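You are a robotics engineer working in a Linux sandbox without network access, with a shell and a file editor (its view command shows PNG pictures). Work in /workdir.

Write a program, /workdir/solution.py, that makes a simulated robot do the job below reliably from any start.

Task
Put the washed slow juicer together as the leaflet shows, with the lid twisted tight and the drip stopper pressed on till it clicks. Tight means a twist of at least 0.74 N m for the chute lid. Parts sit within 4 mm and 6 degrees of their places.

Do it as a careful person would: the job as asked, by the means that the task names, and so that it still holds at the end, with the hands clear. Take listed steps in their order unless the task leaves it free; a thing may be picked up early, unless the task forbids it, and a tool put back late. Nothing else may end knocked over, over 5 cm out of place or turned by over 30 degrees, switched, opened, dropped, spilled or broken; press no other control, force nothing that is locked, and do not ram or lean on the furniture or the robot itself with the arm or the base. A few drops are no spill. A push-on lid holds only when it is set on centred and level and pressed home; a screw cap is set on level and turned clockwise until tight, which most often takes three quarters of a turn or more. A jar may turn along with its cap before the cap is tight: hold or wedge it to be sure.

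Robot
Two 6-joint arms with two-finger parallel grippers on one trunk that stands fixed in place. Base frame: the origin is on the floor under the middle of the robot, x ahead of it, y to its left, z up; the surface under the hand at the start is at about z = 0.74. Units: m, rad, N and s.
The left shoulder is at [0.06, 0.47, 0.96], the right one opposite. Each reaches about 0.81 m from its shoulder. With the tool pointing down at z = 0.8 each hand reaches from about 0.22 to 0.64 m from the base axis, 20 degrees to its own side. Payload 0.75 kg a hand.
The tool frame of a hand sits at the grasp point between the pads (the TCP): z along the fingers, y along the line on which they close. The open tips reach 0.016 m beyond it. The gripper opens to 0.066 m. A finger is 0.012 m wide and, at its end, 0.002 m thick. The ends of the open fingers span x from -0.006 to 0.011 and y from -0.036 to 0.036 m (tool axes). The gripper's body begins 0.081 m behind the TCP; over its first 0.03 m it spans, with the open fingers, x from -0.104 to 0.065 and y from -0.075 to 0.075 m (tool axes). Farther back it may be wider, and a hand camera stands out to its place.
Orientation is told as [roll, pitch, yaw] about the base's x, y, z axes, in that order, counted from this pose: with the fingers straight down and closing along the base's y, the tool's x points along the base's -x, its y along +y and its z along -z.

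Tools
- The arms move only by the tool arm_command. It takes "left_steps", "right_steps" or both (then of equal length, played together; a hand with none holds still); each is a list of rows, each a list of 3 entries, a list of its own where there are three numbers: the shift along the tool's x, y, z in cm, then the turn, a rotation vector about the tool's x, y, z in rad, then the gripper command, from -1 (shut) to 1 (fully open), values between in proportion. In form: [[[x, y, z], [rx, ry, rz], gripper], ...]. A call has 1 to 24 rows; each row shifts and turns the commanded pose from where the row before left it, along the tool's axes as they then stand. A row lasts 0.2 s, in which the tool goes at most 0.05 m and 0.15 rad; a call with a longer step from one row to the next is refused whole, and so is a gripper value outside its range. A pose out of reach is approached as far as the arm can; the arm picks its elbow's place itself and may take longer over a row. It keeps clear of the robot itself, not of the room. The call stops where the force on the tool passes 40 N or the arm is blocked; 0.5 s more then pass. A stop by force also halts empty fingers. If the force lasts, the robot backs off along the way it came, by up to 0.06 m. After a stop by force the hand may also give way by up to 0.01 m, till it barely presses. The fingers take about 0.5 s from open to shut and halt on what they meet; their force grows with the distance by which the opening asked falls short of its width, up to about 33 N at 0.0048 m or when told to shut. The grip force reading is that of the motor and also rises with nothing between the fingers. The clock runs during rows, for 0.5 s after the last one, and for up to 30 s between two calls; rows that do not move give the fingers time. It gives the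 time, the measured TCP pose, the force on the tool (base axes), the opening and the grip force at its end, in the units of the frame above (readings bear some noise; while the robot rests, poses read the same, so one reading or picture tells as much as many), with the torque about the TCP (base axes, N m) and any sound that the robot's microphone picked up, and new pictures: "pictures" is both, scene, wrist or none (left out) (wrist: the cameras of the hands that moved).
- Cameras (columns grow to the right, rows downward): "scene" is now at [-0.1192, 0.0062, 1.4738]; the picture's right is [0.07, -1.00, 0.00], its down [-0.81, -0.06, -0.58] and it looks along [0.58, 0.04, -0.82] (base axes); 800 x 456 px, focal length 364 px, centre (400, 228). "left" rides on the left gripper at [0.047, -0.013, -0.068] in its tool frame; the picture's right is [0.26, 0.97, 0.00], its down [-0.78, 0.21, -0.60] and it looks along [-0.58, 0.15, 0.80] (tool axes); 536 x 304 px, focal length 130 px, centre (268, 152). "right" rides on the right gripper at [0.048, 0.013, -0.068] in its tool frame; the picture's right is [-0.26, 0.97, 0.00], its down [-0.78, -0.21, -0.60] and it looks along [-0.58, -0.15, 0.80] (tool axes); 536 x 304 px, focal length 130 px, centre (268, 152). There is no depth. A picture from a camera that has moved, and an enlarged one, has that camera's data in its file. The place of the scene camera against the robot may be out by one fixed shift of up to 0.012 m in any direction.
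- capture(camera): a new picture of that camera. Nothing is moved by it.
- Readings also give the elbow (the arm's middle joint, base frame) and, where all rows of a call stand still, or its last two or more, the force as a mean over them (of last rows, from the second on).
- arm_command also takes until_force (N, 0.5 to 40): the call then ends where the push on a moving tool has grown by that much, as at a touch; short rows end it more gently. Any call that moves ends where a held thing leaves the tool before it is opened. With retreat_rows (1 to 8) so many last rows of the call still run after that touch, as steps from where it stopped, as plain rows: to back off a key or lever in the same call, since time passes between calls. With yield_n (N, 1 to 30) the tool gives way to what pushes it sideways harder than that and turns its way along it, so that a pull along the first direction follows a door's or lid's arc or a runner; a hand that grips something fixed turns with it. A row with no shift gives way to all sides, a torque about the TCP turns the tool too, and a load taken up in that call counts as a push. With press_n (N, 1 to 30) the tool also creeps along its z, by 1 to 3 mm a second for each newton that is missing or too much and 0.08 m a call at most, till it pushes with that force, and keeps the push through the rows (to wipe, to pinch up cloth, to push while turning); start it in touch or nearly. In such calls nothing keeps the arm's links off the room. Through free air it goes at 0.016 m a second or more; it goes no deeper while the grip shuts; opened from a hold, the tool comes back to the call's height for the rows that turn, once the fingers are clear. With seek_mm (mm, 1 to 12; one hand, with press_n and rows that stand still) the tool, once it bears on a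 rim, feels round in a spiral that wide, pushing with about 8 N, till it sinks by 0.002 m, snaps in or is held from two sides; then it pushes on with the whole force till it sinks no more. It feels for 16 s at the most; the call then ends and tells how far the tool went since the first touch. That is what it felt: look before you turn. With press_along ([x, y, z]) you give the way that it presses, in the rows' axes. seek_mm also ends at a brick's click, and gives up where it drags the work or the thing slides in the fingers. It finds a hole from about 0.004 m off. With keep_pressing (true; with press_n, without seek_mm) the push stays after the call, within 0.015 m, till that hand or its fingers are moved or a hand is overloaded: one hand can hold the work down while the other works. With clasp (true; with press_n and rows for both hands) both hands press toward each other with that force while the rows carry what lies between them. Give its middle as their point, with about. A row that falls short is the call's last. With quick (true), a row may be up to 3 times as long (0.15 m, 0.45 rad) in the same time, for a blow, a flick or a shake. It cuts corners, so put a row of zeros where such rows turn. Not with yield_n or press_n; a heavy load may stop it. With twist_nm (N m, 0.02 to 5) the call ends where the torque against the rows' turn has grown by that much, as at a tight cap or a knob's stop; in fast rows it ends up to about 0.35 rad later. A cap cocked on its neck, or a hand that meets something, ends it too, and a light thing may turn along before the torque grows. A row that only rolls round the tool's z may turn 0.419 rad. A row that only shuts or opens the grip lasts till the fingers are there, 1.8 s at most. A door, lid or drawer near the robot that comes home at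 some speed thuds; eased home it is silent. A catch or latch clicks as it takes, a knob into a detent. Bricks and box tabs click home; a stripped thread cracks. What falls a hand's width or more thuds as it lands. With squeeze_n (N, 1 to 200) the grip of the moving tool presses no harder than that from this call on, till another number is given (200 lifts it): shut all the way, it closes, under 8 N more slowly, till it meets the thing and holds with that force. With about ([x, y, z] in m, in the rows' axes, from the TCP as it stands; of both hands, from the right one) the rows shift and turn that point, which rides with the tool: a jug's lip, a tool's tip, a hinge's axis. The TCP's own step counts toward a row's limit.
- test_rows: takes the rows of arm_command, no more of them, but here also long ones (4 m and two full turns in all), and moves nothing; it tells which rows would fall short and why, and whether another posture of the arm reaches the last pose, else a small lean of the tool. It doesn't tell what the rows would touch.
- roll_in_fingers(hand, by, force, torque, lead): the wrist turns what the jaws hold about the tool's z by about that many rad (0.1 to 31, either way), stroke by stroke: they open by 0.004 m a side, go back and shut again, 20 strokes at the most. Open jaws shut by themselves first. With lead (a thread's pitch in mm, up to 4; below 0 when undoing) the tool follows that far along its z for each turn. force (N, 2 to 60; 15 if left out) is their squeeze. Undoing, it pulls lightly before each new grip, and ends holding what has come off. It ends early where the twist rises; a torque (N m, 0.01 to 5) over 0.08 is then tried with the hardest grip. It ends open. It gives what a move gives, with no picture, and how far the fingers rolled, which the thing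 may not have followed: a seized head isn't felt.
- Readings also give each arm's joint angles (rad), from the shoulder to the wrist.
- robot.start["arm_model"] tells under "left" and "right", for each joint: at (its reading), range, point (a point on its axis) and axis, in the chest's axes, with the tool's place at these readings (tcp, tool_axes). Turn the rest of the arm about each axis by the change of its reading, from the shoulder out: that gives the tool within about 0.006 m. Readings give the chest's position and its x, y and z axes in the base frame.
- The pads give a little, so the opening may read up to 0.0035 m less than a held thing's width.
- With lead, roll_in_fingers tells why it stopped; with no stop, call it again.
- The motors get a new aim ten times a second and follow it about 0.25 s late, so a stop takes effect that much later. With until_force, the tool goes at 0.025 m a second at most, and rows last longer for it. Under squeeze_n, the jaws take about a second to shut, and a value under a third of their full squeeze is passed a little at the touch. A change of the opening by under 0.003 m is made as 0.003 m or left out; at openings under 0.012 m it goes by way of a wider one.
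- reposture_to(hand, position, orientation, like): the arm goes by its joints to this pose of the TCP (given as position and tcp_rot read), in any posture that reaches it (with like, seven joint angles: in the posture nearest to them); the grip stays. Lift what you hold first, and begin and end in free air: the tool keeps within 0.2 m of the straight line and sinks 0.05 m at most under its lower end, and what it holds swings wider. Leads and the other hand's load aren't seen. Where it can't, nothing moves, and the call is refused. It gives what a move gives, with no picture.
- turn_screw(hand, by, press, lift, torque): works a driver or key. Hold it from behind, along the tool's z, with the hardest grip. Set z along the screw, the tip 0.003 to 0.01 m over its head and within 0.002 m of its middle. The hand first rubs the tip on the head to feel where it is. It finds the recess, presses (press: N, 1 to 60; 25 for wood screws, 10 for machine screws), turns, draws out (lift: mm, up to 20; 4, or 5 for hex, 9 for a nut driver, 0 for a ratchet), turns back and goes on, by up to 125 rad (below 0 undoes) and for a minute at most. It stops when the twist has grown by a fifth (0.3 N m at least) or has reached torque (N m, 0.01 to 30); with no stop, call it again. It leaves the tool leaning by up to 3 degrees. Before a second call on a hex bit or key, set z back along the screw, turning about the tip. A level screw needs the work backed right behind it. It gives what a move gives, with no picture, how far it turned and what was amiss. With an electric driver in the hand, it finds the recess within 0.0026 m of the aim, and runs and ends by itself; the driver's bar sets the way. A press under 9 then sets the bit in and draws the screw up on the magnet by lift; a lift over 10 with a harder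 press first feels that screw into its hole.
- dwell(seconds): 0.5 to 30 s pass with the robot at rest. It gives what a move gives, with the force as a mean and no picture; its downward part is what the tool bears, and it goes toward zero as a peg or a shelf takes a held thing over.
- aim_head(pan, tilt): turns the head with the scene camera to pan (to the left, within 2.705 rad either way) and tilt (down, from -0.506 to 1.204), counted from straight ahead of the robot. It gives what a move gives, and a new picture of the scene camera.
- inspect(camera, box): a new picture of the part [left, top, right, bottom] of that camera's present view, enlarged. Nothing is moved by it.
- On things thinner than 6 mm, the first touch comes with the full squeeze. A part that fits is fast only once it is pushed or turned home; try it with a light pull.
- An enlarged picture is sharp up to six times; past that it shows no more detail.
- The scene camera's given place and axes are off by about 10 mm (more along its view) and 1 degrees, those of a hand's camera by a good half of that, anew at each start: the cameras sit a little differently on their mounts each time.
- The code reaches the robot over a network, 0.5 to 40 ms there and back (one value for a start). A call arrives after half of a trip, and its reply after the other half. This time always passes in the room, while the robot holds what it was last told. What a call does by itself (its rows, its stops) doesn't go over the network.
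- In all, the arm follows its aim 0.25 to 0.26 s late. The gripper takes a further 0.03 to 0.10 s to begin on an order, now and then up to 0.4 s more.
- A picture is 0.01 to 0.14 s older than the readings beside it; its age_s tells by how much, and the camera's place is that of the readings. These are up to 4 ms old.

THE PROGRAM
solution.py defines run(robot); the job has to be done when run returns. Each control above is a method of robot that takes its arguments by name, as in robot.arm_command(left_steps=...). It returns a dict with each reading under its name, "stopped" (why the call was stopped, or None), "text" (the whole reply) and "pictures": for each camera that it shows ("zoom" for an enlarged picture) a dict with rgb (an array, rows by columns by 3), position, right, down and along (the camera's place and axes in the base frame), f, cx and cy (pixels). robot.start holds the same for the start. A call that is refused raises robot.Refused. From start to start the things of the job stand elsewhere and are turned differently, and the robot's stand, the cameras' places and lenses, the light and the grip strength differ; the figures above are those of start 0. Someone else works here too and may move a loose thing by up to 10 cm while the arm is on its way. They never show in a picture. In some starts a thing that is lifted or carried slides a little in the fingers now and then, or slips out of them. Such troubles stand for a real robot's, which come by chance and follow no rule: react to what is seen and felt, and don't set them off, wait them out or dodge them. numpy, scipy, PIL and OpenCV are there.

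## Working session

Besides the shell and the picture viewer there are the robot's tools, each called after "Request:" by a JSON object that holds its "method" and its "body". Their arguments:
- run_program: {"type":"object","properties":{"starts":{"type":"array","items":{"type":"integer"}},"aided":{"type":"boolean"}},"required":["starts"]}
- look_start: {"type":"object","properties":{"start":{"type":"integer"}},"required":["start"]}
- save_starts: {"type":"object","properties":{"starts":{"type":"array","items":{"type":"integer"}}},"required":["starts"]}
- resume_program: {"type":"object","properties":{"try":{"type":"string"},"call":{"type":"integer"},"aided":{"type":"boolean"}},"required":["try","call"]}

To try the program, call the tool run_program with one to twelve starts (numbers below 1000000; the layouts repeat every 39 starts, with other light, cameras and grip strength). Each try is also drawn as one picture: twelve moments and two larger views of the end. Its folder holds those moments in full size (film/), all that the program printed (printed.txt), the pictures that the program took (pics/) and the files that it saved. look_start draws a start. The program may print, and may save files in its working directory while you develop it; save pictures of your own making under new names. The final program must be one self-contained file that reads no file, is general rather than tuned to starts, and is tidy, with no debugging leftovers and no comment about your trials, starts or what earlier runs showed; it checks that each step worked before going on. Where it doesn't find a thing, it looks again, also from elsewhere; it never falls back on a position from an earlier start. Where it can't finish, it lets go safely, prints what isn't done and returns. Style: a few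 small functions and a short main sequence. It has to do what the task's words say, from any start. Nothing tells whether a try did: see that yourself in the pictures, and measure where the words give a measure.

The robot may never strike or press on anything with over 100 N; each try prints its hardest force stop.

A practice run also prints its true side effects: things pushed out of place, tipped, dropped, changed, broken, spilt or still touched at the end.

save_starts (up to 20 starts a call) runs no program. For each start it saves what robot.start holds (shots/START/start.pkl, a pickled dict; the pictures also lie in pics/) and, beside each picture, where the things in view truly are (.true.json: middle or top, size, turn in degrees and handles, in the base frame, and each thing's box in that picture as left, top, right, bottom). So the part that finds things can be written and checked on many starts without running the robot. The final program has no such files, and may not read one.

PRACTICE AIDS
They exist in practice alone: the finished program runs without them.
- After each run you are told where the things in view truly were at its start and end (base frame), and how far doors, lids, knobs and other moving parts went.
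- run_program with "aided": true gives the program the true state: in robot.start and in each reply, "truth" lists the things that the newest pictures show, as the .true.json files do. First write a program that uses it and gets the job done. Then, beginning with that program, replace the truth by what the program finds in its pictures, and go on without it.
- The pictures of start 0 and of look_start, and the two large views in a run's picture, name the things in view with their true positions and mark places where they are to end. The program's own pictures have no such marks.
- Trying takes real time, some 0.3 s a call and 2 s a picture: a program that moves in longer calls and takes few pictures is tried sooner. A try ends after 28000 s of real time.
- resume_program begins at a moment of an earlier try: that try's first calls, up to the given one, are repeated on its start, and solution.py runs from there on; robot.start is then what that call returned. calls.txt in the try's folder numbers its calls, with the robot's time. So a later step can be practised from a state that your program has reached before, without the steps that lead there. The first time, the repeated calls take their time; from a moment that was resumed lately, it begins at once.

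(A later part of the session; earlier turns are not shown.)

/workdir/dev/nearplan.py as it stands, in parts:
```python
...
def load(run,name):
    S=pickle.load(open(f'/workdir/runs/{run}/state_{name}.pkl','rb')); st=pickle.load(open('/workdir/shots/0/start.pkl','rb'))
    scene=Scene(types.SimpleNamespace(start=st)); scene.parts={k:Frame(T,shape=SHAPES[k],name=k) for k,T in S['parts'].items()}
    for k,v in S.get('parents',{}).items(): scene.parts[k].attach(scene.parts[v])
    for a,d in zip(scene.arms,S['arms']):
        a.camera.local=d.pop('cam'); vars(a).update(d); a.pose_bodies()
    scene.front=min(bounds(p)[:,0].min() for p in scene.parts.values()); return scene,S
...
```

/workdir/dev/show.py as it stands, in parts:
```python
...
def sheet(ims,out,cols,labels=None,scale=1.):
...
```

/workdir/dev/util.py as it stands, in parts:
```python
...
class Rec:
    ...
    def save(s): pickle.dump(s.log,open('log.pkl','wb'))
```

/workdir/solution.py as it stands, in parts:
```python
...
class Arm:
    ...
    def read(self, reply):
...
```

View /workdir/view/ends.jpg

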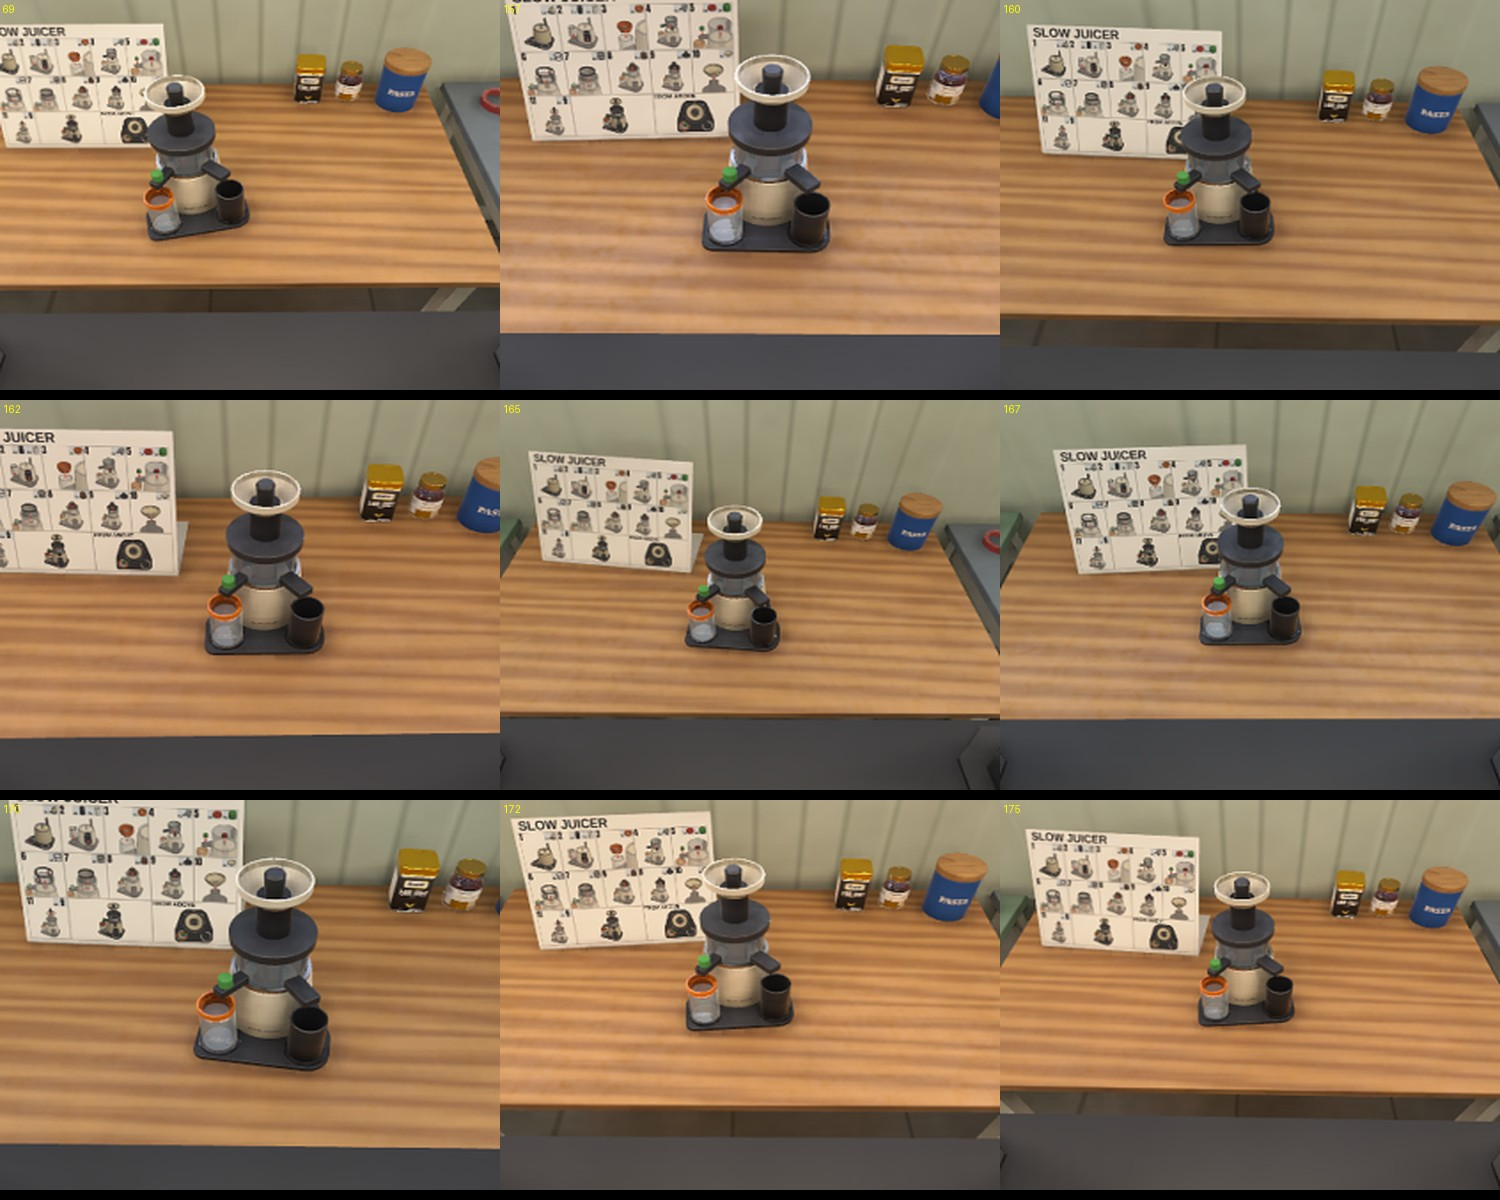

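View /workdir/view/sheet.jpg

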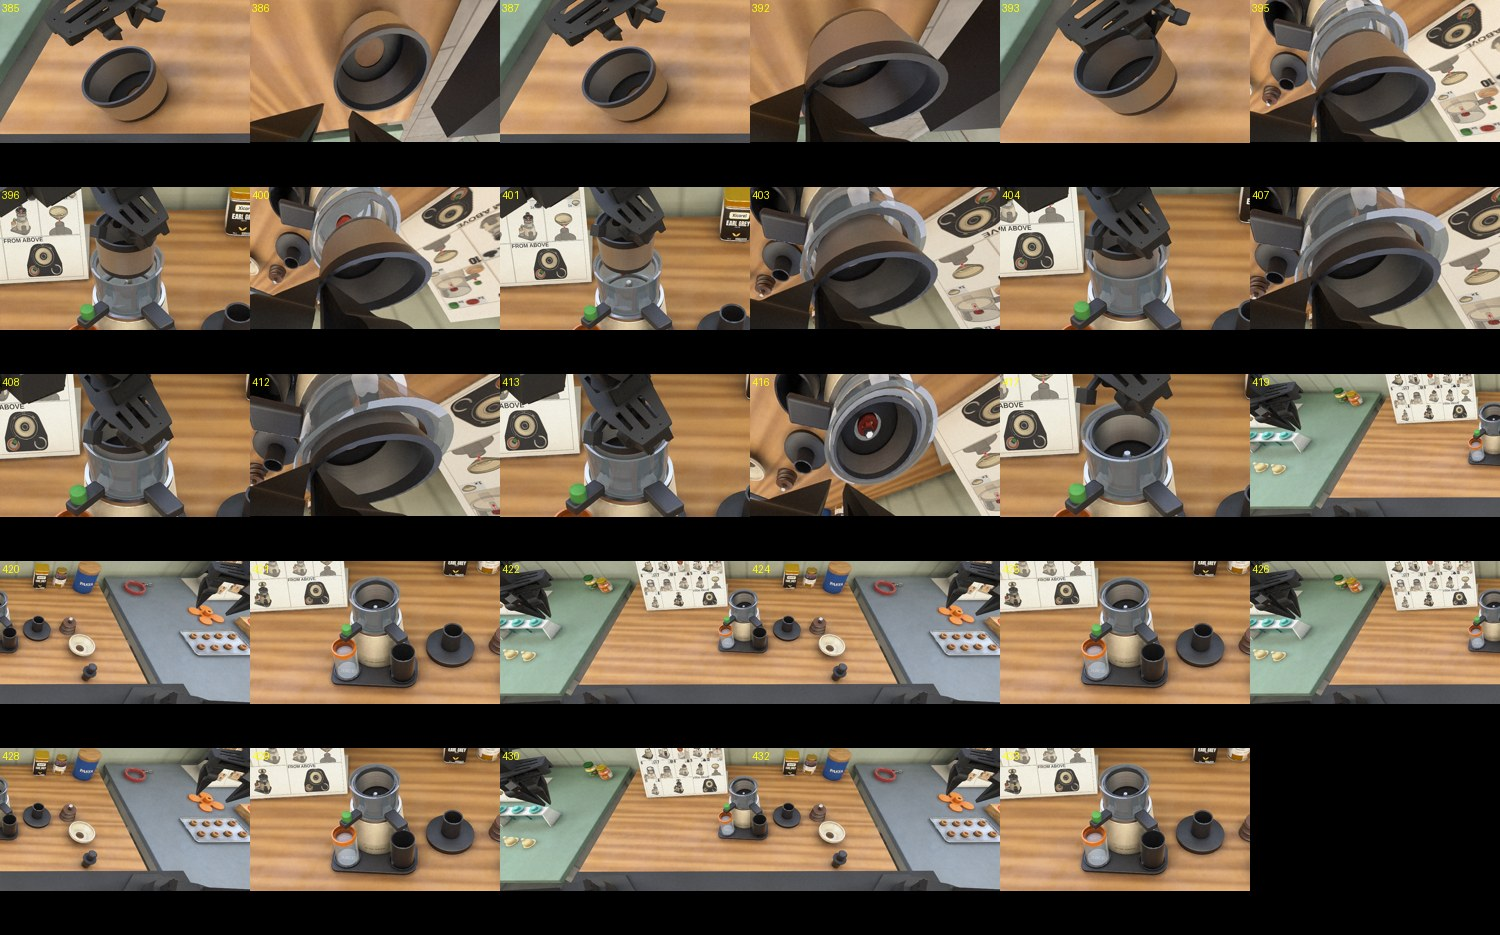

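```bash
cd /workdir; export OMP_NUM_THREADS=1; python3 - <<'E'
from PIL import Image, ImageDraw
import glob,json,os,numpy as np
for n in [69,157,159,160,162,165,167,170,172,175]:
    fs=sorted(glob.glob(f'runs/047_start{n}/pics/*_zoom.png')); J=[json.load(open(f[:-3]+'json')) for f in fs]
    f0=J[0]['f']; ov=[i for i in range(len(J)-1) if abs(J[i]['f']-f0)<1 and abs(J[i]['cx']-J[0]['cx'])<1 and abs(J[i+1]['cx']-J[1]['cx'])<1 and J[i]['position'][2]>1.4]
    print(n,len(ov),'pictures between overviews',np.diff(ov).tolist())
E
```

```text
69 27 pictures between overviews [27, 21, 3, 17, 3, 17, 3, 25, 3, 19, 9, 3, 19, 3, 19, 3, 21, 3, 27, 3, 25, 11, 3, 21, 3, 19]
157 27 pictures between overviews [27, 19, 3, 19, 3, 17, 3, 25, 3, 21, 9, 3, 17, 3, 19, 3, 27, 3, 21, 3, 17, 13, 3, 17, 3, 27]
159 21 pictures between overviews [26, 19, 3, 19, 3, 19, 3, 23, 3, 23, 9, 3, 19, 3, 19, 3, 21, 3, 3, 3]
160 27 pictures between overviews [27, 21, 3, 19, 3, 17, 3, 23, 3, 19, 9, 3, 17, 3, 21, 3, 23, 3, 25, 3, 21, 13, 3, 21, 3, 25]
162 27 pictures between overviews [27, 21, 3, 19, 3, 21, 3, 21, 3, 17, 9, 3, 23, 3, 19, 3, 19, 3, 35, 3, 17, 13, 3, 19, 3, 17]
165 27 pictures between overviews [27, 19, 3, 19, 3, 19, 3, 23, 3, 17, 9, 3, 19, 3, 19, 3, 21, 3, 21, 3, 17, 13, 3, 19, 3, 17]
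167 28 pictures between overviews [25, 21, 3, 17, 3, 21, 3, 23, 3, 25, 21, 9, 3, 27, 3, 17, 3, 21, 3, 27, 3, 19, 13, 3, 19, 3, 19]
170 27 pictures between overviews [27, 19, 3, 19, 3, 19, 3, 23, 3, 25, 9, 3, 19, 3, 23, 3, 25, 3, 21, 3, 19, 13, 3, 21, 3, 17]
172 29 pictures between overviews [27, 21, 3, 5, 22, 4, 19, 3, 27, 3, 21, 9, 3, 28, 37, 4, 17, 3, 21, 3, 25, 3, 23, 11, 3, 19, 3, 19]
175 28 pictures between overviews [26, 19, 4, 19, 3, 30, 3, 25, 3, 19, 9, 3, 22, 29, 4, 17, 3, 21, 3, 21, 3, 19, 11, 3, 21, 3, 23]
```

```bash
cd /workdir; export OMP_NUM_THREADS=1; python3 - <<'E'
from PIL import Image, ImageDraw
import glob,json,os,numpy as np
rows=[]
for n,a,b in [(167,9,11),(172,3,5),(172,13,15),(175,5,6),(175,12,14)]:
    fs=sorted(glob.glob(f'runs/047_start{n}/pics/*_zoom.png')); J=[json.load(open(f[:-3]+'json')) for f in fs]
    f0=J[0]['f']; ov=[i for i in range(len(J)-1) if abs(J[i]['f']-f0)<1 and abs(J[i]['cx']-J[0]['cx'])<1 and abs(J[i+1]['cx']-J[1]['cx'])<1 and J[i]['position'][2]>1.4]
    seg=[i for i in range(ov[a]+3,ov[b]) if J[i]['position'][2]<1.4]
    if len(seg)<8: seg=[i for i in range(ov[a],ov[b])]
    pick=[seg[k] for k in np.unique(np.linspace(0,len(seg)-1,14).astype(int))]
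    rows.append([(n,fs[i]) for i in pick])
W,H=228,130
im=Image.new('RGB',(W*7,H*10))
for r,row in enumerate(rows):
    for k,(n,f) in enumerate(row):
        p=Image.open(f).convert('RGB'); p.thumbnail((W,H)); xy=(k%7*W,(2*r+k//7)*H); im.paste(p,xy); ImageDraw.Draw(im).text(xy,'%d/%s'%(n,os.path.basename(f)[:3]),fill=(255,255,0))
im.save('view/sheet.jpg',quality=88)
E
```

```text
(no output)
```

View /workdir/view/sheet.jpg

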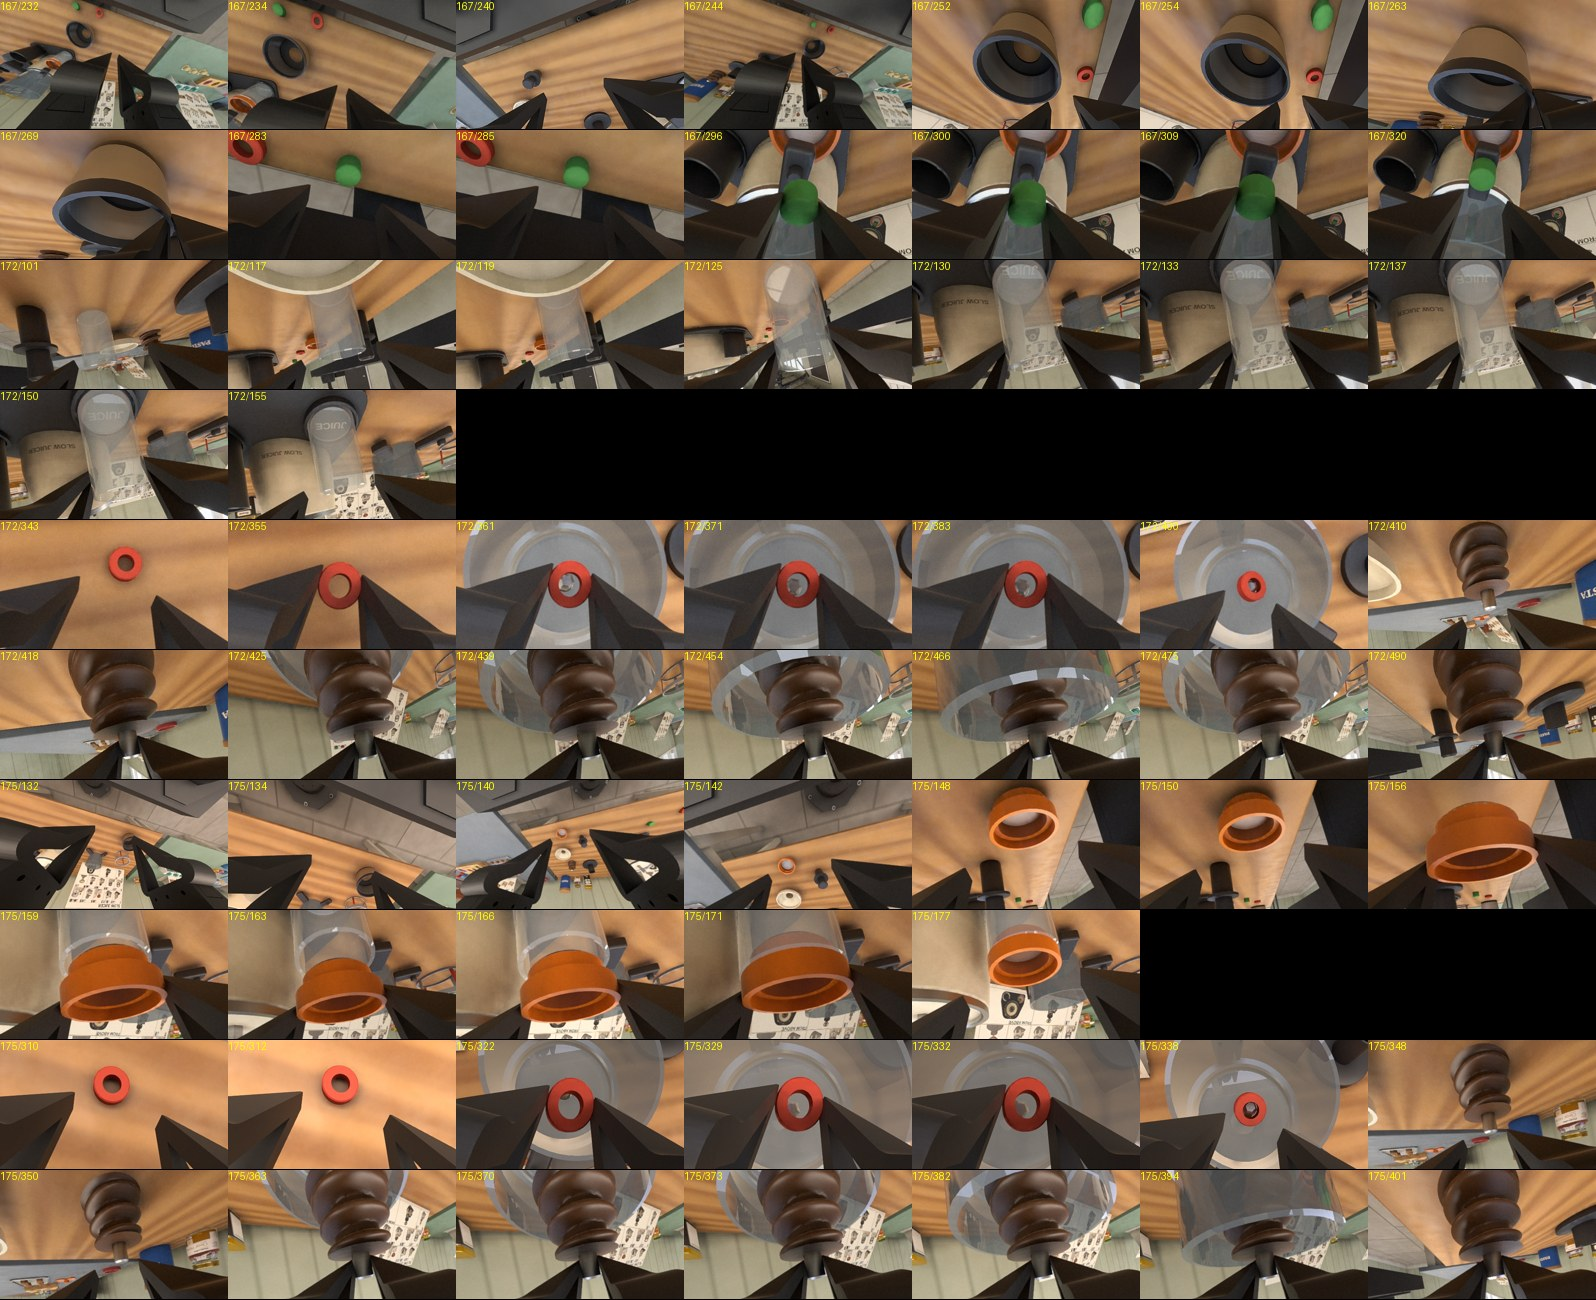

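```bash
cd /workdir; cmp solution.py runs/047_start69/solution.py && echo same as tallied; awk 'length>120' solution.py | wc -l; grep -nE "open\(|pickle|truth|import os|import sys|TODO|debug|start [0-9]|runs?/" solution.py; grep -n "print(" solution.py; python3 - <<'E'
import ast,re
s=open('/workdir/solution.py').read(); t=ast.parse(s)
names=[n.name for n in ast.walk(t) if isinstance(n,(ast.FunctionDef,ast.ClassDef))]+[x.id for n in t.body if isinstance(n,ast.Assign) for g in n.targets for x in ast.walk(g) if isinstance(x,ast.Name)]
print('unused:',[n for n in names if len(re.findall(r'\b'+n+r'\b',s))<2])
E
```

```text
same as tallied
0
1813:        print("The juicer is put together.")
1815:        print(f"Stopped: {trouble}. Not done: {', '.join(steps)}.")
unused: ['run']
```

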